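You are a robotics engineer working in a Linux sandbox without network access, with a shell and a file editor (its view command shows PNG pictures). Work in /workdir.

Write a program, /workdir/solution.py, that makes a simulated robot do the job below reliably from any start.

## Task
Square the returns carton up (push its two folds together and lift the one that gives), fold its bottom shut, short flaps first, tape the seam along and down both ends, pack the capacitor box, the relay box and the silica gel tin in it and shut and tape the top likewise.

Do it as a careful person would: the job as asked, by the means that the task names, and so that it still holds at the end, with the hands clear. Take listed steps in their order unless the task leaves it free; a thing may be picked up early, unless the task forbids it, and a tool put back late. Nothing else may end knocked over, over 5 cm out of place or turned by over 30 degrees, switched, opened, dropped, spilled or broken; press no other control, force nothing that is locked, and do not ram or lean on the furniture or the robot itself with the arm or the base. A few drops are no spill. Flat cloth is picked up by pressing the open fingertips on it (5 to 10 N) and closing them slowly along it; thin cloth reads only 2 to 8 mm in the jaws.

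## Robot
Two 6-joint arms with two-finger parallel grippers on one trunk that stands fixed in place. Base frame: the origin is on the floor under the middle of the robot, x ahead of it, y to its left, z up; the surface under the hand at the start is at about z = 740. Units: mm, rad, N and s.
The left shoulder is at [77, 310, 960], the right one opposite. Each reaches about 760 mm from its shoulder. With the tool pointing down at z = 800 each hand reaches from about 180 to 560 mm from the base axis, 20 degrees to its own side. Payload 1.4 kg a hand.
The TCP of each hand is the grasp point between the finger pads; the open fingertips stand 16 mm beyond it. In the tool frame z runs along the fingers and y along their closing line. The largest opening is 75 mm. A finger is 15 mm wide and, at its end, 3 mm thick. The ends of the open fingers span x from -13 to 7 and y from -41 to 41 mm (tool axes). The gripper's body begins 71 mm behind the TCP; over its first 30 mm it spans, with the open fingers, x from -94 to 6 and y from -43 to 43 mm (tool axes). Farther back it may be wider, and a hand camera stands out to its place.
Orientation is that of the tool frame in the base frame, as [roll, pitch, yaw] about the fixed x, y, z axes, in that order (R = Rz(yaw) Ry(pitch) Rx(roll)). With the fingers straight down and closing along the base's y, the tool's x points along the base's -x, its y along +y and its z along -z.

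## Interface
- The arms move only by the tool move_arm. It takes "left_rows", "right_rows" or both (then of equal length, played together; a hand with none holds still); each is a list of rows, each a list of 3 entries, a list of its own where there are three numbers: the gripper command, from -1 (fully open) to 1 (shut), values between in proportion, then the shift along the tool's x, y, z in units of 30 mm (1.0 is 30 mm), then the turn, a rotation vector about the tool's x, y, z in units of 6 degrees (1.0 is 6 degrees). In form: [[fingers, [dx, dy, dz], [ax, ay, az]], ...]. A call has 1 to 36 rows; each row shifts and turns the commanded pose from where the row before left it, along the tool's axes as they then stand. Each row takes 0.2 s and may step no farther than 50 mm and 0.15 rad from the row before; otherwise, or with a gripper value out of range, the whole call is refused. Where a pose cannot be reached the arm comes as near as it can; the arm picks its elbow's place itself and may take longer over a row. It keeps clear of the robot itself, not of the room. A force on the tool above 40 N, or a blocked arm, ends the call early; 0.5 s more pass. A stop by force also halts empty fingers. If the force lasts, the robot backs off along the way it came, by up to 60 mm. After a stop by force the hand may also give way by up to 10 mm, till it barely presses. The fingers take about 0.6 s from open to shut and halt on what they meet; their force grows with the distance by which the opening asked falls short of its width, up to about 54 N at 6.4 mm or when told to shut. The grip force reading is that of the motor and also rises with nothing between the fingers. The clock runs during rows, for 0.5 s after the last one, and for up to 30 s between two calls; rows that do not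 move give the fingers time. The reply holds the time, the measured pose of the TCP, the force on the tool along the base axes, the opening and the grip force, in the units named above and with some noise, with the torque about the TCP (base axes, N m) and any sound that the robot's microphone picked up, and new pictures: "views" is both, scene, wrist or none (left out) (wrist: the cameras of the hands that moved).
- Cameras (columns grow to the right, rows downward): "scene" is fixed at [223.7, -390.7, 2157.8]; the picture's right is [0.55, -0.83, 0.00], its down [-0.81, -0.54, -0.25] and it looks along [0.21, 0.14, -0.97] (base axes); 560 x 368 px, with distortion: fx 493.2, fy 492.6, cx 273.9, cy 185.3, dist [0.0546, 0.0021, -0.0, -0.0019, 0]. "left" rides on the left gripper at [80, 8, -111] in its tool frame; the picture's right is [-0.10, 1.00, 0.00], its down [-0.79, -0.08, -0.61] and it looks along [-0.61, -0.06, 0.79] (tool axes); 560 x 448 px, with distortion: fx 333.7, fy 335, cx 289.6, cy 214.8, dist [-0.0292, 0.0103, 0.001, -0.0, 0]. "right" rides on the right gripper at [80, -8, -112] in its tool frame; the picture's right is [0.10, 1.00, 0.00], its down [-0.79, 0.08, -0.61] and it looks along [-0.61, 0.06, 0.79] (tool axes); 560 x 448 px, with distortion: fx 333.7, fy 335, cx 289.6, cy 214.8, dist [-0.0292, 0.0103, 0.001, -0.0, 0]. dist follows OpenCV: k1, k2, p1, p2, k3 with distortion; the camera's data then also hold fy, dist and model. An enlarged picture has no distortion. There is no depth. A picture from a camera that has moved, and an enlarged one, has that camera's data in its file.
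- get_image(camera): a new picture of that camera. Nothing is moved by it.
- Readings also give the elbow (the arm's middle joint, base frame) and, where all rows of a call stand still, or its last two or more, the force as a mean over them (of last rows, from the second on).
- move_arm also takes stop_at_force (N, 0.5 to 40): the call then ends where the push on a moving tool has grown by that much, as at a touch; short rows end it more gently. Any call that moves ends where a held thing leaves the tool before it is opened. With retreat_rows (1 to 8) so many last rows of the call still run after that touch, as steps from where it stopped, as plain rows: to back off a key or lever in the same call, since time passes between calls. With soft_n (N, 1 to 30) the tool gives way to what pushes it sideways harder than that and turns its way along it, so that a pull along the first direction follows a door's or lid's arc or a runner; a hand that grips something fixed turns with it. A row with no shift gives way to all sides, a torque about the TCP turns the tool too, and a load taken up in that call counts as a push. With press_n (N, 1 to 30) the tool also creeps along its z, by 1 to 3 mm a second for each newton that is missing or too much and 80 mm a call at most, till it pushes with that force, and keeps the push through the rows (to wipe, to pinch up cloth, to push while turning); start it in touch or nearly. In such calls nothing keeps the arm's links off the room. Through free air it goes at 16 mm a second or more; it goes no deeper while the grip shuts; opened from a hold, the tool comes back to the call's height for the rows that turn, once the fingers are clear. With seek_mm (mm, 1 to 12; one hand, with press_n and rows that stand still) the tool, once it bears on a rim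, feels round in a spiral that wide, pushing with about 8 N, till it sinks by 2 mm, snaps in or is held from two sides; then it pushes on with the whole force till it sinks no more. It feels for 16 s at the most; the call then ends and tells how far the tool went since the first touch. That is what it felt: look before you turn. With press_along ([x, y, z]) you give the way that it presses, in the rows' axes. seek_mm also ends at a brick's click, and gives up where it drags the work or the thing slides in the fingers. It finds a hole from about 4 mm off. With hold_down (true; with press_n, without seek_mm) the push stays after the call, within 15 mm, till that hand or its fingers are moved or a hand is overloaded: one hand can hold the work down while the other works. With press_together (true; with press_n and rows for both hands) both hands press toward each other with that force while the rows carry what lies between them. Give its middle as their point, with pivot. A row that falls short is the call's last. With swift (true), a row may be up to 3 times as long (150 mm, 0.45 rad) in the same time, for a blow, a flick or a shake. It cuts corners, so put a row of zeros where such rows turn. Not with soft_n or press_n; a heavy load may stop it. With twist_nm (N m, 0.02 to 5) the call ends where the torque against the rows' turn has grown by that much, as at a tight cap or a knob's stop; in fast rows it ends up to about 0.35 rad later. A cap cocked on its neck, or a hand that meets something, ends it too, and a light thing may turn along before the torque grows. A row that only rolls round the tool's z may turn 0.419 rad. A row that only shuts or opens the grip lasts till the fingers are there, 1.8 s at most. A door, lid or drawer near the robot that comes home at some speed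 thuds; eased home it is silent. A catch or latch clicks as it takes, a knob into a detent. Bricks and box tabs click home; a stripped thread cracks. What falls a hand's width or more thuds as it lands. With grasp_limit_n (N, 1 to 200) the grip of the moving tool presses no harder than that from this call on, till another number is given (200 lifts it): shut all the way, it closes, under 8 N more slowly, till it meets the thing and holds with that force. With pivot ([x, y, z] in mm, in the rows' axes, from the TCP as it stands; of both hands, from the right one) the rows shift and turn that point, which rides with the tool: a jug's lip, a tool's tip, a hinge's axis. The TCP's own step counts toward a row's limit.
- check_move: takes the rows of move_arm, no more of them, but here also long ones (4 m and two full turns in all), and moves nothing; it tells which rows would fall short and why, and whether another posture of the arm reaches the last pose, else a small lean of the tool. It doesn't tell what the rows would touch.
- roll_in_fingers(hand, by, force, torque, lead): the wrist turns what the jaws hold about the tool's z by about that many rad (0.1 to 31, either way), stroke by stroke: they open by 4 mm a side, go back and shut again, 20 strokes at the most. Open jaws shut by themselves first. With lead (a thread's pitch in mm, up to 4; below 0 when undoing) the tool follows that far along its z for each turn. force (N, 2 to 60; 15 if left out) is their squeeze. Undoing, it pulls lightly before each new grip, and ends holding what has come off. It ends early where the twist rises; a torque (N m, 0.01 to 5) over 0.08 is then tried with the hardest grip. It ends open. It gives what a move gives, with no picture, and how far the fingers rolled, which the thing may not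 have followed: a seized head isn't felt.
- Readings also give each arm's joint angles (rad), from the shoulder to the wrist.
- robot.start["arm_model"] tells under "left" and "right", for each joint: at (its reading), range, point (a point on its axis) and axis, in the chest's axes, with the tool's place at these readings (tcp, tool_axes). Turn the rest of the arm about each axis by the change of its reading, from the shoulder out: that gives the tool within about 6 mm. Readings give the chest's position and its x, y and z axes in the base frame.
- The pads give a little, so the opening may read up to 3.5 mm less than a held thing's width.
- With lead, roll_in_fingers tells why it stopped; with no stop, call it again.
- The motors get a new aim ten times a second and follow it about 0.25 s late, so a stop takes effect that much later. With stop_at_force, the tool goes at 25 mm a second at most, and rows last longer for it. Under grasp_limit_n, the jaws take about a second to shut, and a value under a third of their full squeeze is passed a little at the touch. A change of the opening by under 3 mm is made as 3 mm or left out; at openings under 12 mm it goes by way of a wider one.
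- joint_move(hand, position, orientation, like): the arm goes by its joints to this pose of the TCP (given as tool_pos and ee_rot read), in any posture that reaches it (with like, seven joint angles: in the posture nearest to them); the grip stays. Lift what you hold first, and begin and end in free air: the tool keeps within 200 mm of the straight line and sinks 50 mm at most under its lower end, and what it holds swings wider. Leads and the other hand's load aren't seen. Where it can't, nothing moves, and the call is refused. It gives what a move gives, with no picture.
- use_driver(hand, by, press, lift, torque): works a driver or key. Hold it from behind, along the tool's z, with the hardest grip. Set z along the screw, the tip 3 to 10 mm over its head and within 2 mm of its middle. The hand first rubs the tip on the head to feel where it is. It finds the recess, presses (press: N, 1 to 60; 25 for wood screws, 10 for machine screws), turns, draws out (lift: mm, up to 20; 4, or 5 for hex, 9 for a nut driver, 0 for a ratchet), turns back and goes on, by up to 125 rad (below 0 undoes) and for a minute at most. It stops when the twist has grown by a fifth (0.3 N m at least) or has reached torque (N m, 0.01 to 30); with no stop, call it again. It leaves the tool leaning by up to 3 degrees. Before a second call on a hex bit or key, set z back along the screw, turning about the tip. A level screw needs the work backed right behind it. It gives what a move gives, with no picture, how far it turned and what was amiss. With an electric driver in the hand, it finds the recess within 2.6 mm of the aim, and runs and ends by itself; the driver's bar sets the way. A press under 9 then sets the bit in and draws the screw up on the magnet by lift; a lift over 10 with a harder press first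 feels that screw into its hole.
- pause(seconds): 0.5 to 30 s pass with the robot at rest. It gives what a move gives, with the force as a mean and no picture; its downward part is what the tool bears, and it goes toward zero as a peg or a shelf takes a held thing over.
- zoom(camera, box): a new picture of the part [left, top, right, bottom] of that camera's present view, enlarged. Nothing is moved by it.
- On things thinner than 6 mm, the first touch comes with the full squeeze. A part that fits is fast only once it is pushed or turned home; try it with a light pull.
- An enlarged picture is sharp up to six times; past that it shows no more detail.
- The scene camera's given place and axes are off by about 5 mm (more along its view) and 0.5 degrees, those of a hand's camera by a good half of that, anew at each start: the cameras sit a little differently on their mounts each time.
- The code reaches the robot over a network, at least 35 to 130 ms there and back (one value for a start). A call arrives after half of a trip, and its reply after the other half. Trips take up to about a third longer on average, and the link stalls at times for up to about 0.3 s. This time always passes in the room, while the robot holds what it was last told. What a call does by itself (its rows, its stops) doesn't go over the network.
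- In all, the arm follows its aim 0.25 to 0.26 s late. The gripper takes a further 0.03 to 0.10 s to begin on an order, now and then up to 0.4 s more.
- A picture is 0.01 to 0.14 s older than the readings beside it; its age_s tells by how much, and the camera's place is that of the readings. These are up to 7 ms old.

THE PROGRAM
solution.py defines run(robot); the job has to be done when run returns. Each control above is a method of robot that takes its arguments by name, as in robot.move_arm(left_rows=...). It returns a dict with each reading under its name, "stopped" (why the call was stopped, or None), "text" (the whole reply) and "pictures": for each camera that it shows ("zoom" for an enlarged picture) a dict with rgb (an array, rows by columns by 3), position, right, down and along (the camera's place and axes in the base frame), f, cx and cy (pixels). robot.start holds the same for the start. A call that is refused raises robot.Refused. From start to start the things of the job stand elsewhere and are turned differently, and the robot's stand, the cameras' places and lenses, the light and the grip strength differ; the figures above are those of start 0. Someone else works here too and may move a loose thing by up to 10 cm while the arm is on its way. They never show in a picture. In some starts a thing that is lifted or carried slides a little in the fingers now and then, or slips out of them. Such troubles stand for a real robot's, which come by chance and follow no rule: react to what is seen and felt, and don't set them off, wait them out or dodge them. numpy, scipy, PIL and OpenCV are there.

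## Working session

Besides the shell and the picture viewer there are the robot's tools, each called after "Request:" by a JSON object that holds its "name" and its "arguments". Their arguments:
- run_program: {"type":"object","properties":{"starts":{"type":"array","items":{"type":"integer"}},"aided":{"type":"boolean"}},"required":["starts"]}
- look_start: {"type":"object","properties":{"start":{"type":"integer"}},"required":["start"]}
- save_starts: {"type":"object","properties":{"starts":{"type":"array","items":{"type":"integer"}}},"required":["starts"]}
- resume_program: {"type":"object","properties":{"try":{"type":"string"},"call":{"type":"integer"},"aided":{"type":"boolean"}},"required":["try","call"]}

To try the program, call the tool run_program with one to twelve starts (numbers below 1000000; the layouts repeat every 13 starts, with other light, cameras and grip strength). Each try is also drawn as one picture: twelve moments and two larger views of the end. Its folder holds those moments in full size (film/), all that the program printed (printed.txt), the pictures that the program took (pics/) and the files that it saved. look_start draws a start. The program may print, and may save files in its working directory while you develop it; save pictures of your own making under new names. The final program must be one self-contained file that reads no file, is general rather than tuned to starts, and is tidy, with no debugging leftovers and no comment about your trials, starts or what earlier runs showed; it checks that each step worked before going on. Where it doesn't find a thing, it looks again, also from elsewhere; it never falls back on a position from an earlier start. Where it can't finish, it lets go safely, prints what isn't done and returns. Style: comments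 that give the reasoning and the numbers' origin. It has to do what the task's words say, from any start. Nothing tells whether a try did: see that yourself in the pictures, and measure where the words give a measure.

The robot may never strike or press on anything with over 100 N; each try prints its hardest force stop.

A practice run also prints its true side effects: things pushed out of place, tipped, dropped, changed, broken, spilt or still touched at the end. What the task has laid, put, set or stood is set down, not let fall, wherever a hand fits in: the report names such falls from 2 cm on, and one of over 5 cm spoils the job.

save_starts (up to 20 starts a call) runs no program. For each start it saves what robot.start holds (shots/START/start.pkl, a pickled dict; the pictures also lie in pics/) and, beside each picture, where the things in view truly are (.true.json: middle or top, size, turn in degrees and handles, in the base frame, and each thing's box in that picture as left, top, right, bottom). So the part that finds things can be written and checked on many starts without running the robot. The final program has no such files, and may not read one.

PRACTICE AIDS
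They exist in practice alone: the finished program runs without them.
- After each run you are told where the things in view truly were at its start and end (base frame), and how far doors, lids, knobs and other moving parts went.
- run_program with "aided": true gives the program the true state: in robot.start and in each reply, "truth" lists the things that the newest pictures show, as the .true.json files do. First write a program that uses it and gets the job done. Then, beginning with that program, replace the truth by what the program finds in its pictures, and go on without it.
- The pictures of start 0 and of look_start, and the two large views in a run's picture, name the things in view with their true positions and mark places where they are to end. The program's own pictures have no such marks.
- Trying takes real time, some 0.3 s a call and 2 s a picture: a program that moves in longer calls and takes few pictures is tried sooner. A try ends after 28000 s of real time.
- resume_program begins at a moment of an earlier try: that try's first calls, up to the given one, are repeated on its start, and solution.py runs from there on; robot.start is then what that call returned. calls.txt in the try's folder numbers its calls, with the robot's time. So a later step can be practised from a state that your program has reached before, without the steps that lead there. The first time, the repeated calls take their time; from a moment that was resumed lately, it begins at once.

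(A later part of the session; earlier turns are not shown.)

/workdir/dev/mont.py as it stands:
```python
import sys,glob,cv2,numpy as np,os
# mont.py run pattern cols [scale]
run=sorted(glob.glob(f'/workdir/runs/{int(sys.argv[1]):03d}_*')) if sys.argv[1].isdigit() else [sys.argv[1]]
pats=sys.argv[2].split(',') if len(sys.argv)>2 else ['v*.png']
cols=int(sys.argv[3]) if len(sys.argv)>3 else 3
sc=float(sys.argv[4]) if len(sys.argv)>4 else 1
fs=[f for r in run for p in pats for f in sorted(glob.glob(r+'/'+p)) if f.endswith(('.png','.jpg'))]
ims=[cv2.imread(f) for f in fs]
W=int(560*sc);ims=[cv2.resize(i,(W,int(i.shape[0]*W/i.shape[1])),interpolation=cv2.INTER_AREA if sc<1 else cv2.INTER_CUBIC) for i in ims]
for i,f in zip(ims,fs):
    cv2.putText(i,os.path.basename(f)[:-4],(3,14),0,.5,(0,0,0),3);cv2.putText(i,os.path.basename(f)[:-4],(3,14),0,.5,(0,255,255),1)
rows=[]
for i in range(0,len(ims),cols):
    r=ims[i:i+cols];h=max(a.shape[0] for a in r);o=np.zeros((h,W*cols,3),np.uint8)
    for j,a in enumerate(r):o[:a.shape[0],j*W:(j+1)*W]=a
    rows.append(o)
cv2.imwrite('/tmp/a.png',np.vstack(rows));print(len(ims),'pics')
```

```bash
cd /workdir; cat src/i_packing.py; ls runs/101_start101 | grep -v '^v0\|^v1\|^ck' ; ls runs/101_start101/film
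```

```text
class Packing(Bench):
    """Packs the goods. The right hand reaches into the carton; the left one passes it what lies too far."""
    # Places (u, v) on the carton's floor that the hand can reach between the upright flaps.
    SLOTS = {"capacitor box": (-42, -29), "relay box": (-42, 40), "silica gel tin": (58, -12)}
    LEANS = (0, 10, 20, 30, 40)

    def hold_rooms(self, hand, goods, holds, boxes):
        """The room for each hold (columns) on each of some goods (rows), on it and above it."""
        p, R = stack(good.pose(hold) for good in goods for hold in holds)
        rooms = [self.arms.room(hand, p + by, R, boxes, -1) for by in (0 * Z, 50 * Z, R @ vec(20, 0, -75))]
        return np.min(rooms, 0).reshape(len(goods), len(holds))

    def best_hold(self, hand, good, lean, boxes):
        """The best hold with this lean, and its worth: the room, less a share for being askew.
        Jaws that are up to 24 degrees off a box's sides still pull it straight as they shut."""
        headings = range(0, 360, 15) if good.round else [way + off for way in (0, 180) for off in (0, -12, 12, -24, 24)]
        holds = list(itertools.product(headings, [lean], (0, -10, 10, -20, 20)))
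        askew = [0.35 * abs(side) + 0.3 * abs(wrap(heading, 180)) * (not good.round) for heading, _, side in holds]
        worth = np.minimum(self.hold_rooms(hand, [good], holds, boxes)[0], 15) - askew
        return worth.max(), holds[worth.argmax()]

    def slot(self, name):
        """The places that a good passes on its way down into the carton, where it ends in its slot."""
        carton, (u, v), height = self.carton, self.SLOTS[name], Good.SIZES[name][2]
        return [Good(name, carton.at(u, share * v, 8 + height + up), carton.yaw + 90)
                for up, share in ((215, 0), (170, 0), (125, 0), (80, 0), (60, 1), (0, 1))]

    def find_good(self, name):
        """Looks for a good with the scene camera, and where that fails, with the left hand's."""
        self.goods[name] = None
        self.eyes.make_way(grid(np.arange(260, 740, 40), np.arange(-80, 400, 40)), self.boxes())
        self.goods[name] = self.spot_good(self.eyes.view(), name)
        for x, y in ((480, 120), (630, 120), (630, 280), (480, 280), (330, 200), (340, 40), (560, -10)):
            if self.goods[name]:
                return
            spot = vec(x, y, TABLE_Z + 6 + Good.SIZES[name][2])
            good, score = match_rim(self.eyes.peer("left", spot, Z, self.boxes(), 210), Good(name, spot, 0), 110, 2.0, 88)
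            self.goods[name] = good if score > 0.55 else None
        self.expect(self.goods[name], "the %s is not to be found" % name)

    def take_good(self, hand, name, hold):
        arms, guess = self.arms, self.goods[name]
        p, R = guess.pose(hold)
        arms.travel({hand: (p + R @ vec(20, 0, -75), R)}, self.boxes(), {hand: -1})
        seen, score = match_rim(self.eyes.from_hand(hand), guess, 14, 1.5, 8, True)
        # Glare may hide a good from the hand. After a failure, the scene camera has only just found it.
        self.expect(score > 0.4 or self.trial, "the %s is not where it was" % name)
        x, y, _ = (seen.top - guess.top) * 0.6 * (score > 0.4)
        good = self.goods[name] = guess.moved(x, y)
        arms.move({hand: good.pose(hold, 38)}, step=12)
        # The lower fingertip feels for what the good stands on; both then shut some 12 mm above that.
        tilt = 41 * abs(np.sin(hold[2] * DEG))
        level = good.top[2] - good.size[2] + tilt
        self.expect(arms.land(hand, level + 6, 75) < level + 24 or MOCK, "a finger came down on the %s" % name)
        arms.move({hand: arms.shifted(hand, (5 + max(12 - tilt, 0)) * Z)}, step=5)
        arms.fingers({hand: 1}, 7, grasp_limit_n=12)  # no harder than is good for a light box
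        self.held[hand], arms.load[hand] = (good, hold), good.balls(hold)
        arms.move({hand: arms.shifted(hand, 55 * Z)}, step=8)
        self.mind_good(hand)

    def mind_good(self, hand):
        good = self.held[hand][0]
        self.expect(MOCK or abs(self.arms.width(hand) + 1 - good.size[1]) < 5, "the %s is not in the hand" % good.name)

    def put_good(self, hand, good, hold, away):
        """Lowers a good until it stands, and lets go. `away` is where the hand goes from there."""
        arms = self.arms
        self.mind_good(hand)
        arms.move({hand: good.pose(hold, 25)}, step=10)
        arms.land(hand, good.top[2] - 18, 55)
        self.expect(MOCK or arms.pose(hand)[0][2] - good.pose(hold)[0][2] < 22, "the %s came down on something" % good.name)
        self.mind_good(hand)
        arms.fingers({hand: 1 - (good.size[1] + 10) / 37.5})
        del self.held[hand]
        arms.load[hand] = NOTHING
        arms.move({hand: arms.shifted(hand, 30 * Z)}, *[{hand: pose} for pose in away], step=15)

    def pass_on(self, name, lean, boxes):
        """The left hand sets a good where the right one can take it with this lean."""
        good = self.goods[name]
        places = [Good(name, vec(x, y, TABLE_Z + 4 + good.size[2]), yaw) for x in range(300, 481, 30) for y in range(-40, 141, 30)
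                  for yaw in ([0] if good.round else range(0, 180, 30)) if x > self.table.near + 35]
        gaps = np.array([box_gaps((place.top + place.rim()[0] - 20 * Z, 0), boxes).min() for place in places])
        places = [place for place, gap in zip(places, gaps) if gap > 30]
        self.expect(places, "there is no place to pass the %s on" % name)
        headings = range(0, 360, 45 if good.round else 180)
        taking = self.hold_rooms("right", places, [(heading, lean, 0) for heading in headings], boxes).max(1)
        # On the bare mat a good stands straighter than on the edge of the board.
        bare = np.array([self.table.gap(place.top + place.rim()[0]).min() > 0 for place in places])
        plans = []
        for own in (*self.LEANS, -15):
            worth, hold = self.best_hold("left", good, own, boxes)
            # A good that comes down tilted by 12 degrees turns flat in the jaws.
            holds = [(heading, own - tilt, 0) for tilt in (0, 12) for heading in headings]
            putting = self.hold_rooms("left", places, holds, boxes).clip(max=18) - [0.4 * (own - lean) for _, lean, _ in holds]
            scores = np.minimum(np.minimum(putting.max(1), taking), 18) + 4 * bare
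            best = scores.argmax()
            plans.append((min(worth + 6, scores[best]) + 0.2 * worth - 0.03 * abs(own), hold, places[best], holds[putting[best].argmax()]))
        worth, hold, place, put = max(plans, key=lambda plan: plan[0])
        print("   grip", round(worth), hold, place.top, place.yaw, put)
        self.take_good("left", name, hold)
        self.arms.travel({"left": place.pose(put, 55)}, self.boxes(), step=25)
        self.put_good("left", place, put, [place.pose(put, 70)])
        self.goods[name] = place

    def pack(self, name):
        arms = self.arms
        self.look()
        self.bring(FOLD_SPOTS)
        if self.trial or not self.goods[name]:
            self.find_good(name)
        way = self.slot(name)
        holds = list(itertools.product((0, 180), range(10, 36, 5), (0, -6, 6, -12, 12)))
        rooms = arms.room("right", *stack(good.pose(hold) for good in way for hold in holds), self.carton.well(), -0.6).reshape(len(way), -1)
        # Brushing a flap from the inside does no harm, but coming down on its edge does.
        worth = np.minimum(rooms[:4].min(0), 20) + np.minimum(rooms[4:].min(0), 6) - np.abs(holds) @ vec(0, 0.05, 0.3)
        hold = holds[worth.argmax()]
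        print("   grip", hold, rooms[:, worth.argmax()])
        good, self.goods[name] = self.goods[name], None
        boxes, self.goods[name] = self.boxes(), good
        if self.best_hold("right", good, hold[1], boxes)[0] < 8:
            self.pass_on(name, hold[1], boxes)
        taking = self.best_hold("right", self.goods[name], hold[1], boxes)[1]
        self.eyes.make_way(np.vstack([self.goods[name].top + 120 * CIRCLE, self.carton.rim()]), self.boxes(), ["left"])
        self.take_good("right", name, taking)
        arms.travel({"right": way[0].pose(hold)}, self.boxes(), step=25)
        self.mind_good("right")
        self.expect(self.still_there(), "the carton has been moved")
        self.expect(arms.move(*[{"right": good.pose(hold)} for good in way[1:4]], step=10, stop_at_force=12) or MOCK, "the hand met a flap's edge")
        arms.move({"right": way[4].pose(hold)}, step=6)
        self.put_good("right", way[5], hold, [good.pose(hold) for good in way[4::-1]])
        del self.goods[name]
calls.txt
film
film.png
log.pkl
out.txt
pics
printed.txt
solution.py
00_0s.png
01_28s.png
02_73s.png
03_123s.png
04_185s.png
05_331s.png
06_472s.png
07_730s.png
08_841s.png
09_986s.png
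10_1220s.png
11_1388s.png
```

View /workdir/runs/101_start101/film.png

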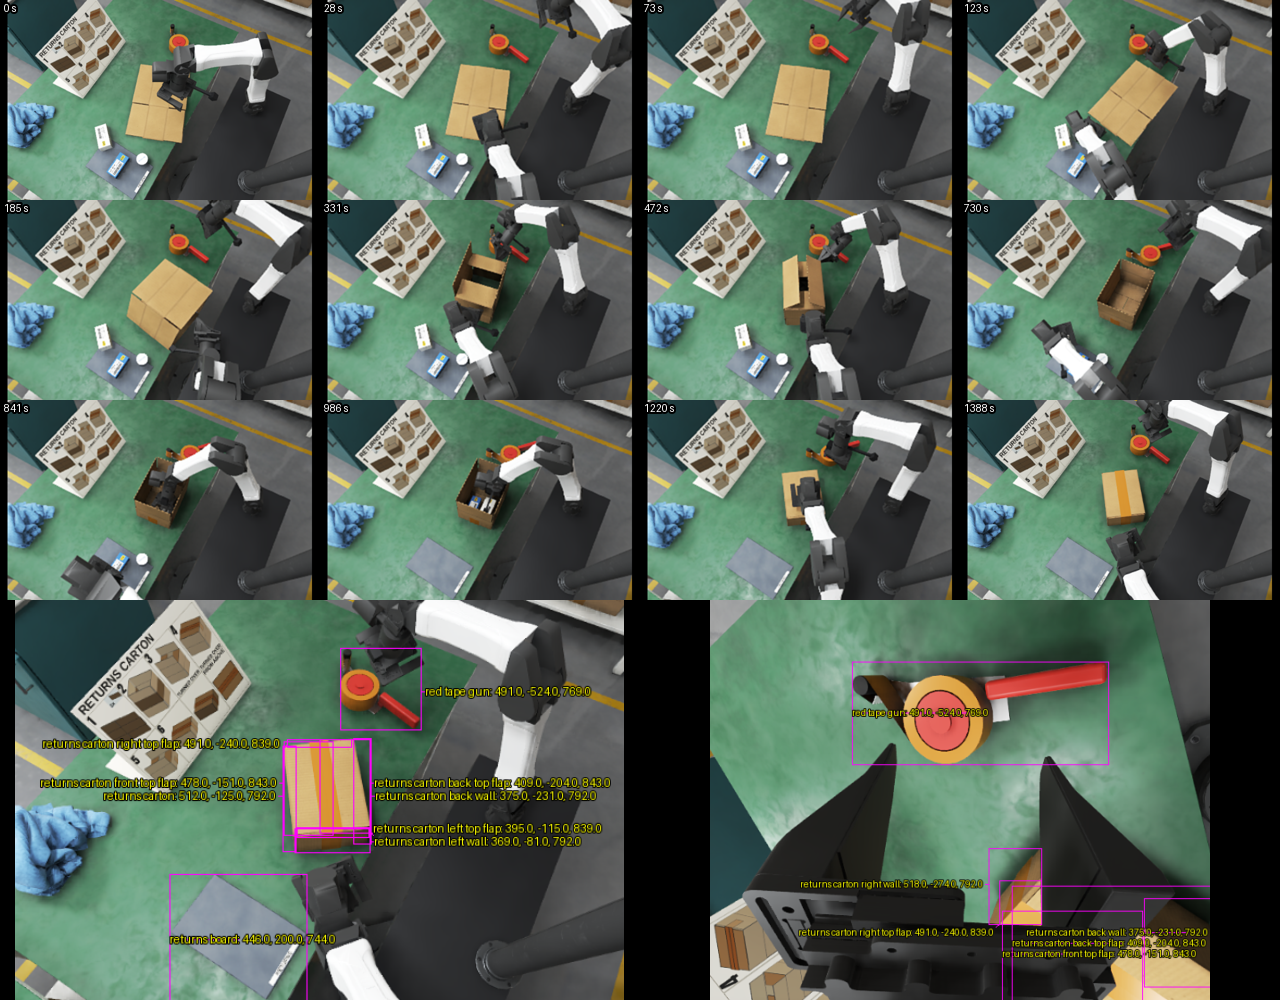

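```bash
cd /workdir; grep -h "   rim" runs/101_start*/out.txt | head -0; for s in 101 102 118 119 120 122 123 124 125; do echo "-- $s"; grep -E "   rim|Trying to pack" runs/101_start$s/out.txt | cut -c1-110; done; cat dev/v.sh
```

```text
-- 101
   rim v003_rim rel([454 201 782],y89) 0.97
   rim v004_rim cap([587 130 788],y-43) 0.66
   rim v005_rim sil([374 129 793],y0) 0.98
   rim v042_rim cap([587 131 786],y-42) 0.29
Trying to pack the capacitor box: the capacitor box is not where it was.
   rim v048_rim cap([588 131 788],y-42) 0.66
   rim v049_rim cap([587 130 785],y-42) 0.29
   rim v050_rim cap([399  18 782],y-2) 0.53
   rim v053_rim rel([454 204 780],y87) 0.91
   rim v054_rim rel([341  19 776],y30) 0.61
   rim v057_rim sil([393 128 794],y-1) 0.52
-- 102
   rim v003_rim rel([527 132 782],y90) 0.97
   rim v004_rim cap([641  69 788],y-45) 0.98
   rim v005_rim sil([413 114 793],y0) 0.90
   rim v042_rim cap([645  78 789],y-46) 0.51
Trying to pack the capacitor box: a finger came down on the capacitor box.
   rim v046_rim cap([641  69 788],y-45) 0.98
   rim v047_rim cap([649  73 787],y-46) 0.56
   rim v048_rim cap([487  17 783],y-0) 0.62
   rim v051_rim rel([532 137 781],y90) 0.76
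   rim v052_rim rel([366  20 775],y-1) 0.70
   rim v055_rim sil([426 123 798],y-1) 0.61
Trying to pack the silica gel tin: the silica gel tin is not in the hand.
Trying to pack the silica gel tin: an arm was stopped on its way.
Trying to pack the silica gel tin: an arm was stopped on its way.
Trying to pack the silica gel tin: an arm was stopped on its way.
Trying to pack the silica gel tin: an arm was stopped on its way.
-- 118
   rim v003_rim rel([358 170 782],y77) 0.96
   rim v004_rim cap([477 130 788],y34) 0.92
   rim v005_rim sil([316  74 793],y1) 0.89
   rim v046_rim cap([496 132 784],y32) 0.82
   rim v047_rim cap([458  26 790],y1) 0.64
   rim v050_rim rel([368 191 778],y86) 0.19
Trying to pack the relay box: the relay box is not where it was.
   rim v056_rim rel([358 170 782],y77) 0.95
   rim v057_rim rel([378 182 782],y73) 0.24
Trying to pack the relay box: a finger came down on the relay box.
   rim v061_rim rel([358 171 782],y77) 0.95
   rim v062_rim rel([369 191 778],y86) 0.17
Trying to pack the relay box: a finger came down on the relay box.
   rim v066_rim rel([358 171 782],y77) 0.96
   rim v067_rim rel([366 187 780],y85) 0.17
Trying to pack the relay box: a finger came down on the relay box.
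   rim v071_rim rel([358 171 782],y77) 0.95
   rim v072_rim rel([368 189 779],y87) 0.17
Trying to pack the relay box: a finger came down on the relay box.
-- 119
   rim v003_rim rel([550 178 782],y-68) 0.97
   rim v004_rim cap([420  90 788],y-88) 0.87
   rim v005_rim sil([407 223 793],y-1) 0.76
   rim v042_rim cap([415  86 784],y-90) 0.45
   rim v043_rim cap([486  12 784],y-1) 0.55
   rim v046_rim rel([541 182 783],y-68) 0.76
   rim v047_rim rel([368  46 778],y-1) 0.66
   rim v050_rim sil([422 212 793],y-0) 0.09
Trying to pack the silica gel tin: the silica gel tin is not where it was.
   rim v054_rim sil([411 278 793],y-1) 0.94
   rim v055_rim sil([393 282 791],y8) 0.85
   rim v056_rim sil([358  75 794],y2) 0.45
-- 120
   rim v003_rim rel([496  85 782],y-77) 0.96
   rim v004_rim cap([577 153 788],y15) 0.85
   rim v005_rim sil([366  81 793],y-1) 0.92
   rim v042_rim cap([584 155 788],y14) 0.63
   rim v043_rim cap([341  -8 788],y-0) 0.40
   rim v046_rim rel([503  89 783],y-78) 0.64
   rim v047_rim rel([469  19 782],y-0) 0.38
Trying to pack the relay box: the relay box is not where it was.
   rim v053_rim rel([475  17 782],y0) 0.95
   rim v054_rim rel([459  20 787],y-0) 0.39
   rim v057_rim sil([381  88 793],y-1) 0.19
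Trying to pack the silica gel tin: the silica gel tin is not where it was.
   rim v061_rim sil([366  81 793],y0) 0.91
   rim v062_rim sil([379  87 794],y2) 0.19
-- 122
   rim v003_rim rel([535 149 782],y88) 0.96
   rim v004_rim cap([626  85 788],y-82) 0.95
   rim v005_rim sil([423 218 793],y0) 0.84
   rim v038_rim cap([623  96 791],y-82) 0.55
   rim v039_rim cap([371  39 787],y28) 0.36
Trying to pack the capacitor box: the capacitor box is not where it was.
   rim v043_rim cap([368  39 788],y28) 0.98
   rim v044_rim cap([381  44 789],y28) 0.36
   rim v047_rim rel([533 155 783],y89) 0.95
   rim v048_rim rel([371  42 777],y-0) 0.49
   rim v051_rim sil([421 222 788],y3) 0.84
   rim v052_rim sil([369  74 788],y1) 0.59
-- 123
   rim v003_rim rel([490 257 782],y-79) 0.97
   rim v004_rim cap([594 322 788],y-21) 0.97
   rim v005_rim sil([607 180 793],y1) 0.90
   rim v042_rim cap([601 326 788],y-22) 0.76
   rim v043_rim cap([323  53 784],y61) 0.81
   rim v046_rim rel([496 264 786],y-80) 0.91
   rim v047_rim rel([327  25 778],y30) 0.68
   rim v050_rim sil([606 185 792],y1) 0.28
Trying to pack the silica gel tin: the silica gel tin is not where it was.
   rim v054_rim sil([607 180 793],y-0) 0.90
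   rim v055_rim sil([607 186 791],y0) 0.29
   rim v056_rim sil([317  19 790],y3) 0.79
-- 124
   rim v003_rim rel([384 135 782],y-81) 0.97
   rim v004_rim cap([504 161 788],y-67) 0.97
   rim v005_rim sil([272 112 793],y-0) 0.94
   rim v045_rim cap([504 171 785],y-67) 0.48
   rim v046_rim cap([392  12 781],y-0) 0.58
   rim v049_rim rel([382 142 782],y-81) 0.86
   rim v050_rim rel([452   8 775],y-0) 0.58
   rim v053_rim sil([276 116 795],y1) 0.68
-- 125
   rim v003_rim rel([480 104 782],y72) 0.97
   rim v004_rim cap([574   7 788],y3) 0.93
   rim v005_rim sil([401  76 793],y-0) 0.98
   rim v040_rim cap([586   8 786],y3) 0.51
Trying to pack the capacitor box: a finger came down on the capacitor box.
   rim v044_rim cap([574   8 788],y3) 0.94
   rim v045_rim cap([584  11 788],y3) 0.39
   rim v046_rim cap([328 150 792],y62) 0.38
Trying to pack the capacitor box: a finger came down on the capacitor box.
   rim v050_rim cap([325 143 788],y63) 0.92
   rim v051_rim cap([327 150 795],y63) 0.44
   rim v054_rim rel([481 111 776],y72) 0.92
   rim v055_rim rel([326 147 785],y30) 0.38
Trying to pack the relay box: the relay box is not where it was.
   rim v061_rim rel([325 136 782],y30) 0.94
   rim v062_rim rel([328 147 784],y30) 0.39
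   rim v065_rim sil([382  73 794],y2) 0.20
Trying to pack the silica gel tin: the silica gel tin is not where it was.
   rim v069_rim sil([405 113 793],y-1) 0.96
   rim v070_rim sil([412 124 800],y-1) 0.56
#!/bin/bash
# v.sh RUN_startS FROMSTEP TOSTEP [exclude]: compact log
awk -v a=$2 -v b=$3 '/^== /{s=$2} s>=a&&s<=b' /workdir/runs/$1/out.txt | grep -vE "fit v|back_off|slide:|^ck |^resumed${4:+|$4}" | sed -E 's/np.float64//g; s/ +/ /g; s/\[ /[/g; s/\.( |\])/\1/g; s/array//g' | cut -c1-150
```

```bash
cd /workdir; sed -n '/^def match_rim/,/^def [a-z_]*(.*):$/p' src/d_pictures.py | head -70; sed -n '/^class Good/,$p' src/c_things.py; cat src/e_eyes.py
```

```text
def match_rim(view, guess, reach, cell, spin=10, near=False):
    """Looks for a good within `reach` and `spin` of a guess: an edge all round its top face, with the
    right colour just inside. From near by, the foot of each side that is in sight counts too, and its
    distance is fitted. Gives the best match and its score, from 0 to 1."""
    span = np.arange(-reach - 110, reach + 110, cell)
    places = guess.top + grid(span, span, 0)
    scale = view.K[0, 0] / np.linalg.norm(guess.top - view.position)
    tones = view.sample(view.tones(max(0.6, 0.7 * cell * scale)), places)
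    seen = view.sees(places)
    red, blue, light = np.moveaxis(tones, -1, 0)
    grey = np.clip(1.8 - np.hypot(red, blue) / 0.16, 0, 1)
    # The white box is brighter than what is round it, unless that too is bleached (5.55 is full scale).
    usual = min(np.median(light[seen]) if seen.any() else 0, 5.1 - view.cast[2])
    colour = {"relay box": np.clip((blue - red - 0.12) / 0.2, 0, 1), "silica gel tin": grey,
              "capacitor box": grey * np.clip((light - usual) / 0.3, 0, 1)}
    colour = (colour[guess.name] * seen).astype(np.float32)
    slopes = np.stack(np.gradient(tones, axis=(0, 1)), -1) * seen[..., None, None]
    tensor = np.einsum("ijca,ijcb->ijab", slopes, slopes)[..., [0, 0, 1], [0, 1, 1]]
    # Strong slopes count no more than clear ones.
    tensor = (tensor / (tensor[..., :1] + tensor[..., 2:] + 0.03 ** 2)).astype(np.float32)

    def at(image, points):
        rays = points - view.position
        cells = np.float32((view.position + rays * (guess.top[2] - view.position[2]) / rays[..., 2:] - places[0, 0]) / cell)
        return cv2.remap(image, cells[..., 1], cells[..., 0], cv2.INTER_LINEAR)

    def edges(points, normals):
        nx, ny, _ = normals.T
        return np.einsum("ijk,kj->ij", at(tensor, points), [nx * nx, 2 * nx * ny, ny * ny]) ** 2

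    toward = unit(view.position - guess.top)

    def scores(tops, yaw, nearer):
        points, normals = guess.moved(yaw=yaw).rim()
        points = tops[:, None] + nearer * toward + points
        sides = edges(points, normals).reshape(-1, 4, 8).mean(-1)
        score = (0.7 * sides.mean(1) + 0.3 * sides.min(1)) * (0.25 + 0.75 * at(colour, points - 3 * normals).mean(1))
        facing = normals @ toward > 0.3
        if near and facing.any():
            score *= 0.7 + 0.3 * edges(points[:, facing] - guess.size[2] * Z, normals[facing]).mean(1)
        return score - (nearer / 70) ** 2

    # Only the places with most of the right colour round them are tried.
    likely = cv2.blur(colour, (int(60 / cell),) * 2) + 1e-3 * seen - 2 * (np.abs(places - guess.top).max(-1) > reach)
    tops = places.reshape(-1, 3)[np.argsort(-likely, None)[:min(8000, int(2 * reach / cell) ** 2)]]
    ways = list(itertools.product([0] if guess.round else range(-spin, spin + 1, 4), (-8, -4, 0, 4, 8) if near else [0]))
    rough = np.array([scores(tops, *way) for way in ways])
    i, j = np.unravel_index(rough.argmax(), rough.shape)
    start = vec(*tops[j, :2], *ways[i])

    def cost(by):
        x, y, yaw, nearer = start + by
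        return -scores(vec([x, y, guess.top[2]]), yaw, nearer)[0]

    by = best_of(cost, vec(cell, cell, 2, 3 * near))
    x, y, yaw, nearer = start + by
    return Good(guess.name, vec(x, y, guess.top[2]) + nearer * toward, guess.yaw + yaw), -cost(by)


class Table:
    """Where the table's mat is bare, and what stands up behind the work."""

    def __init__(self, view, carton):
        self.bare = np.ones(MAP.shape[:2], bool)  # until it is seen not to be
        self.edge = 0
        self.update(view, carton)
        # The near edge: the first row of the map that is mostly mat.
        counts = (self.bare & view.sees(MAP)).sum(1)
        self.edge = np.argmax(counts > 0.6 * np.percentile(counts, 80))
        self.near = min(MAP[self.edge, 0, 0], 370)
class Good:
    """One of the things to be packed, by the middle of its top face and its yaw."""
    SIZES = {"capacitor box": vec(110, 54, 42), "relay box": vec(100, 48, 36), "silica gel tin": vec(52, 52, 47)}

    def __init__(self, name, top, yaw):
        self.name, self.top, self.yaw, self.size = name, top, yaw, self.SIZES[name]
        self.round = self.size[0] == self.size[1]

    def moved(self, x=0.0, y=0.0, yaw=0.0):
        return Good(self.name, self.top + vec(x, y, 0), self.yaw + yaw)

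    def boxes(self):
        return [box(self.top - Z * self.size[2] / 2, self.size, turn(Z, self.yaw * DEG))]

    def pose(self, hold, up=0.0):
        """The hand's pose for a hold (heading, lean, side), with the fingertips 24 mm below the top."""
        heading, lean, side = hold
        return self.top + (up - 8) * Z, down(self.yaw + heading, lean, side)

    def balls(self, hold):
        """The good in the tool's frame, once it is held."""
        middles = np.outer((-1, 0, 1), X) * (self.size[0] - self.size[1]) / 2 + (8 - self.size[2] / 2) * Z
        return np.c_[middles @ down(0, hold[1]), [30] * 3]

    def rim(self):
        """Points round the top face, from its middle, and their outward normals, side by side."""
        if self.round:
            return 25.6 * CIRCLE, CIRCLE
        axes, along = turn(Z, self.yaw * DEG), np.linspace(-0.85, 0.85, 8)[:, None]
        sides = [(X, Y), (Y, -X), (-X, -Y), (-Y, X)]
        points = np.vstack([(normal + along * way) * self.size / 2 for normal, way in sides])
        return points @ axes.T, np.repeat([normal for normal, _ in sides], 8, 0) @ axes.T


class Gun:
    """The tape gun. In its own frame x runs from the handle to the head and z is up as it lies on its
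    side plate; the sizes were measured in the pictures. Plate up (side = -1), it is its mirror image."""
    HUB, HANDLE, ROLLER = vec(33, 11, 27), vec(-90, -17, 0), vec(139, -49, 0)
    BALLS = vec([-138, -17, 0, 20], [-100, -17, 0, 20], [105, -30, 0, 28], [139, -49, 0, 26],
                *[[33 + 30 * x, 11 + 30 * y, 0, 29] for x, y, _ in CIRCLE[::4]])

    def __init__(self, x, y, yaw, side=1, up=0.0):
        self.x, self.y, self.yaw, self.side = x, y, yaw, side
        self.centre, self.axes = vec(x, y, TABLE_Z + 29 + up), turn(Z, yaw * DEG)

    def at(self, points):
        return self.centre + (points * vec(1, self.side, 1)) @ self.axes.T

    def moved(self, x=0.0, y=0.0, yaw=0.0, up=0.0):
        return Gun(self.x + x, self.y + y, self.yaw + yaw, self.side, up)

    def near(self, other, mm, degrees):
        return self.side == other.side and np.linalg.norm(other.centre - self.centre) < mm and abs(wrap(other.yaw - self.yaw)) < degrees

    def way_to(self, goal):
        return [self.moved(t * (goal.x - self.x), t * (goal.y - self.y), t * wrap(goal.yaw - self.yaw)) for t in np.linspace(0, 1, 7)]

    def boxes(self):
        parts = ((33, 11, 0), (108, 108, 58)), ((120, -35, 0), (65, 55, 58)), (self.HANDLE, (130, 21, 29))
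        return [box(self.at(middle), size, self.axes) for middle, size in parts]

    def outline(self):
        """Its red parts: the hub of the roll, most of which the plate may cover, and the handle."""
        hub = self.HUB + 36 * CIRCLE
        return [self.at(hub if self.side > 0 else hub[hub[:, 1] > 24]), corners(*self.boxes()[2])]

    def pose(self, grasp, up=0.0):
        return self.at(grasp.at) + up * Z, self.axes @ grasp.axes


class Grasp:
    """The hand on the gun's handle, in the gun's frame. The fingers are tilted toward the head,
    and to the side; facing is 1 with the hand's camera toward the head, and -1 the other way round."""

    def __init__(self, tilt, facing, side=0.0, along=-62):
        self.at = vec(along, -17, -2)
        self.axes = turn(X, -side * DEG) @ frame_of(-facing * Y, turn(Y, -tilt * DEG) @ -Z)

    def in_tool(self, points):
        return (points - self.at) @ self.axes

    def balls(self):
        return np.c_[self.in_tool(Gun.BALLS[:, :3]), Gun.BALLS[:, 3]]


class Eyes:
    """Takes pictures and finds the things in them."""

    def __init__(self, arms):
        self.arms = arms
        self.scene = View(arms.robot.start["pictures"]["scene"])
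        self.cast = vec(0, 0, 0)
        self.shift = vec(0, 0, 0)  # from where the scene camera sees things to where the hands find them

    def view(self, points=None):
        """The scene camera's picture: all of it, or enlarged round some points."""
        robot = self.arms.robot
        if points is None:
            picture = robot.get_image(camera="scene")["pictures"]["scene"]
        else:
            p = self.scene.pixels(points.reshape(-1, 3) - self.shift)
            low = np.clip(p.min(0), 0, self.scene.size - 50)
            high = np.clip(p.max(0), low + 50, self.scene.size)
            picture = robot.zoom(camera="scene", box=[int(n) for n in (*low, *high)])["pictures"]["zoom"]
        view = View(picture, self.cast)
        view.position += self.shift
        return self.without_arms(view, 8)

    def without_arms(self, view, margin):
        for hand in HANDS:
            centres, radii = self.arms.balls(hand, inverse(hand, *self.arms.pose(hand))[0])
            view.hidden |= view.drawn([], (centres, radii + margin)) > 0
        return view

    def around(self, centre, radius):
        return self.view(corners(centre, vec(radius, radius, 10), np.eye(3)))

    def about(self, carton, margin, others=()):
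        """The carton with a margin round it. Left out are its contents, other things such as
        the gun's roll, and what is too dark to show a colour."""
        view = self.view(carton.outline() + corners(0, vec(margin, margin, 0), np.eye(3))[:, None, None])
        view.hidden |= view.drawn([corners(*b) for b in others]) > view.drawn(carton.outline())
        view.hidden |= (view.tones()[..., 2] < -1.6) & ~board_mask(view)
        if carton.under == SHUT:
            view.hidden |= view.drawn([corners(carton.middle - 15 * Z, vec(105, 70, 18), carton.frame)]) > 0
        return view

    def from_hand(self, hand):
        arms = self.arms
        view = View(arms.robot.get_image(camera=hand)["pictures"][hand]).carried(arms.as_read(hand), arms.pose(hand))
        view.hidden[320:] = True  # the gripper's rail
        return self.without_arms(view, 3)

    def peer(self, hand, target, normal, boxes, distance=150):
        """A hand's picture of a place on a surface, taken as squarely as the arm allows.
        The place comes to lie in the clear part of the picture, just beyond the fingertips."""
        arms, aim = self.arms, vec(-0.3 * distance, 0, distance)
        R = np.array([down(heading, lean, side) for heading in range(-120, 121, 15)
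                      for lean in range(-15, 76, 15) for side in (0, -20, 20)])
        p = target - R @ aim
        facing = -(R @ unit(aim - vec(80, 0, -111))) @ normal
        room = arms.room(hand, p, R, boxes, -1, arms.balls(OTHER[hand]))
        effort = np.abs(inverse(hand, p, R)[0] - arms.joints(hand)).max(-1)
        best = np.argmax(np.minimum(3 * room, 60) + 40 * facing - 3 * effort)
        arms.travel({hand: (p[best], R[best])}, boxes, {hand: -1})
        return self.from_hand(hand)

    def sight(self, balls, points):
        """For each point, by how much the scene camera's line of sight to it clears the balls."""
        rays = points - self.scene.position
        rays /= np.linalg.norm(rays, axis=-1, keepdims=True)
        centres = balls[0] - self.scene.position
        aside = np.sqrt(np.maximum((centres ** 2).sum(-1)[..., None] - (centres @ rays.T) ** 2, 0))
        return (aside - balls[1][:, None]).min(-2)

    def make_way(self, points, boxes, hands=HANDS):
        """Parks those hands that hide any of the points, as near by as will do."""
        arms, goals, points = self.arms, {}, points.reshape(-1, 3)
        for hand in hands:
            if (self.sight(arms.balls(hand), points) < 25).any():
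                parks = [(shoulder(hand) + turn(Z, bearing * DEG) @ vec(out, 0, up), down(bearing, lean))
                         for bearing in SIDE[hand] * vec(-15, 0, 20, 40, 60, 75)
                         for out, up, lean in ((260, 40, 0), (330, 90, 25))]
                p, R = stack(parks)
                q = inverse(hand, p, R)[0]
                hides = (self.sight(arms.balls(hand, q), points) < 25).mean(-1)
                cramped = arms.room(hand, p, R, boxes) < 10
                goal = parks[np.argmin(1000 * cramped + 30 * hides + np.abs(q - arms.joints(hand)).max(-1))]
                if np.linalg.norm(goal[0] - arms.command[hand][0]) > 1:
                    goals[hand] = goal
        if goals:
            arms.travel(goals, boxes)

    def shots(self, hand, flat, boxes):
        """Six pictures of the flat carton by one hand, in postures as unlike as can be, each with the pose as read."""
        arms, shots = self.arms, []
        self.make_way(flat.outline() + 150 * Z, boxes, [OTHER[hand]])
        heading, lean, side, distance = vec(*itertools.product(range(-120, 121, 20), range(-15, 76, 15), range(-40, 41, 20), (190, 280))).T
        R = down(heading, lean, side)
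        p = flat.at(-60 * SIDE[hand], 0, 0) - distance[:, None] * (R @ vec(-0.35, 0, 1))
        usable = (arms.room(hand, p, R, boxes, -1, arms.balls(OTHER[hand])) > 14) & ((R @ vec(-0.7, 0, 0.7))[:, 2] < -0.45)
        if usable.sum() < 6:
            raise Trouble("the %s hand cannot get a look at the carton" % hand)
        q = inverse(hand, p[usable], R[usable])[0]
        postures = [q[np.abs(q - q.mean(0)).sum(1).argmax()]]
        while len(postures) < 6:
            postures.append(q[np.linalg.norm(q[:, None] - postures, axis=-1).min(1).argmax()])
        while postures:
            posture = postures.pop(np.abs(postures - arms.joints(hand)).max(1).argmin())
            arms.travel({hand: forward(hand, posture)[:2]}, boxes, {hand: -1})
            arms.wait(0.5)
            shots.append((self.from_hand(hand).carried(arms.pose(hand), arms.as_read(hand)), arms.as_read(hand)))
        return shots

    def carton(self, guesses, others, **steps):
        """The carton that fits best, from guesses at its state, with its misfit and the picture.
        Where it is not near the first guess, it is looked for all over the table."""
        steps = dict(x=6, y=6, yaw=3, **steps)
        view = self.about(guesses[0], 70, others)
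        best = *fit_outline(view, board_mask(view), guesses[0], steps), view
        if best[1] > 0.18:
            view = self.view()
            x, y, _ = card_patch(view, guesses[0].middle[2] - TABLE_Z).mean(0)
            fits = [fit_outline(view, board_mask(view), guess.but(x=x, y=y).moved(yaw=yaw), steps)
                    for guess in guesses for yaw in (0, -40, 40)]
            guess = min(fits, key=lambda fit: fit[1])[0]
            view = self.about(guess, 50, others)
            best = min(best, (*fit_outline(view, board_mask(view), guess, steps), view), key=lambda fit: fit[1])
        return best

    def flat(self):
        guess = guess_flat(self.view())
        view = self.about(guess, 30)
        flat, misfit = fit_outline(view, board_mask(view), guess, dict(x=5, y=5, yaw=2))
        if misfit > 0.15:
            raise Trouble("there is no flat carton in sight")
        return slot_side(view, flat)

    def off_seam(self, carton, roller):
        """The carton, and how far to the side of its seam the gun's roller is, by the band of tape that
        runs round it. Both are found in the same picture, so the camera's own error drops out."""
        view = self.view(np.vstack([*carton.outline(), corners(roller, vec(60, 60, 0), np.eye(3))]))
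        carton = fit_outline(view, board_mask(view), carton, dict(x=4, y=4, yaw=2))[0]
        middle = roller - carton.v * ((roller - carton.middle) @ carton.v)
        places = middle + grid(np.arange(-9.0, 4), np.arange(-65.0, 66), 0) @ carton.frame.T
        band = np.convolve(view.sample(colours(view)[1], places).mean(0) - 0.3, np.ones(48), "same")
        DEBUG(view, roller, middle + (band.argmax() - 65.5) * carton.v)
        return carton, band.argmax() - 65.5 if band.max() > 15 else (roller - middle) @ carton.v

    def tail(self, hand, carton, boxes):
        """How long a stretch of tape there is on the end wall next to this hand."""
        end = -SIDE[hand] * carton.u
        middle = carton.at(0, 0, carton.top()) + 124 * end
        view = self.peer(hand, middle - 40 * Z, end, boxes)
        taped = tape_along(view, middle + grid(np.arange(-45.0, 135), np.arange(-60.0, 60), 0) @ [-Z, carton.v, end])
        DEBUG(view, middle)
        return max((len(list(rows)) for tape, rows in itertools.groupby(taped) if tape), default=0)

    def good(self, view, name, others):
        """A good on the table. The best match in the whole picture is checked in an enlarged one;
        if it fails there, the next best is tried. None if none holds."""
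        hidden, size = view.hidden.copy(), Good.SIZES[name]
        view.hidden |= view.drawn([corners(*b) for b in others]) > 0
        guess, found = Good(name, vec(490, 70, TABLE_Z + 6 + size[2]), 0), (None, 0.3)
        for _ in range(3):
            rough = match_rim(view, guess, 330, 2.5, 88)[0]
            found = max(found, match_rim(self.around(rough.top, 85), rough, 20, 1.2), key=lambda match: match[1])
            if found[1] > 0.6:
                break
            view.hidden |= view.drawn([corners(*rough.boxes()[0])]) > 0
        view.hidden = hidden
        return found[0]
```

```bash
cd /workdir; python3 dev/mont.py runs '101_start101/v042_rim.jpg,101_start118/v050_rim.jpg,101_start118/v057_rim.jpg,101_start119/v050_rim.jpg,101_start120/v047_rim.jpg,101_start120/v057_rim.jpg,101_start122/v039_rim.jpg,101_start123/v050_rim.jpg,101_start125/v040_rim.jpg,101_start125/v046_rim.jpg,101_start125/v065_rim.jpg,101_start102/v055_rim.jpg' 4 0.75
```

```text
12 pics
```

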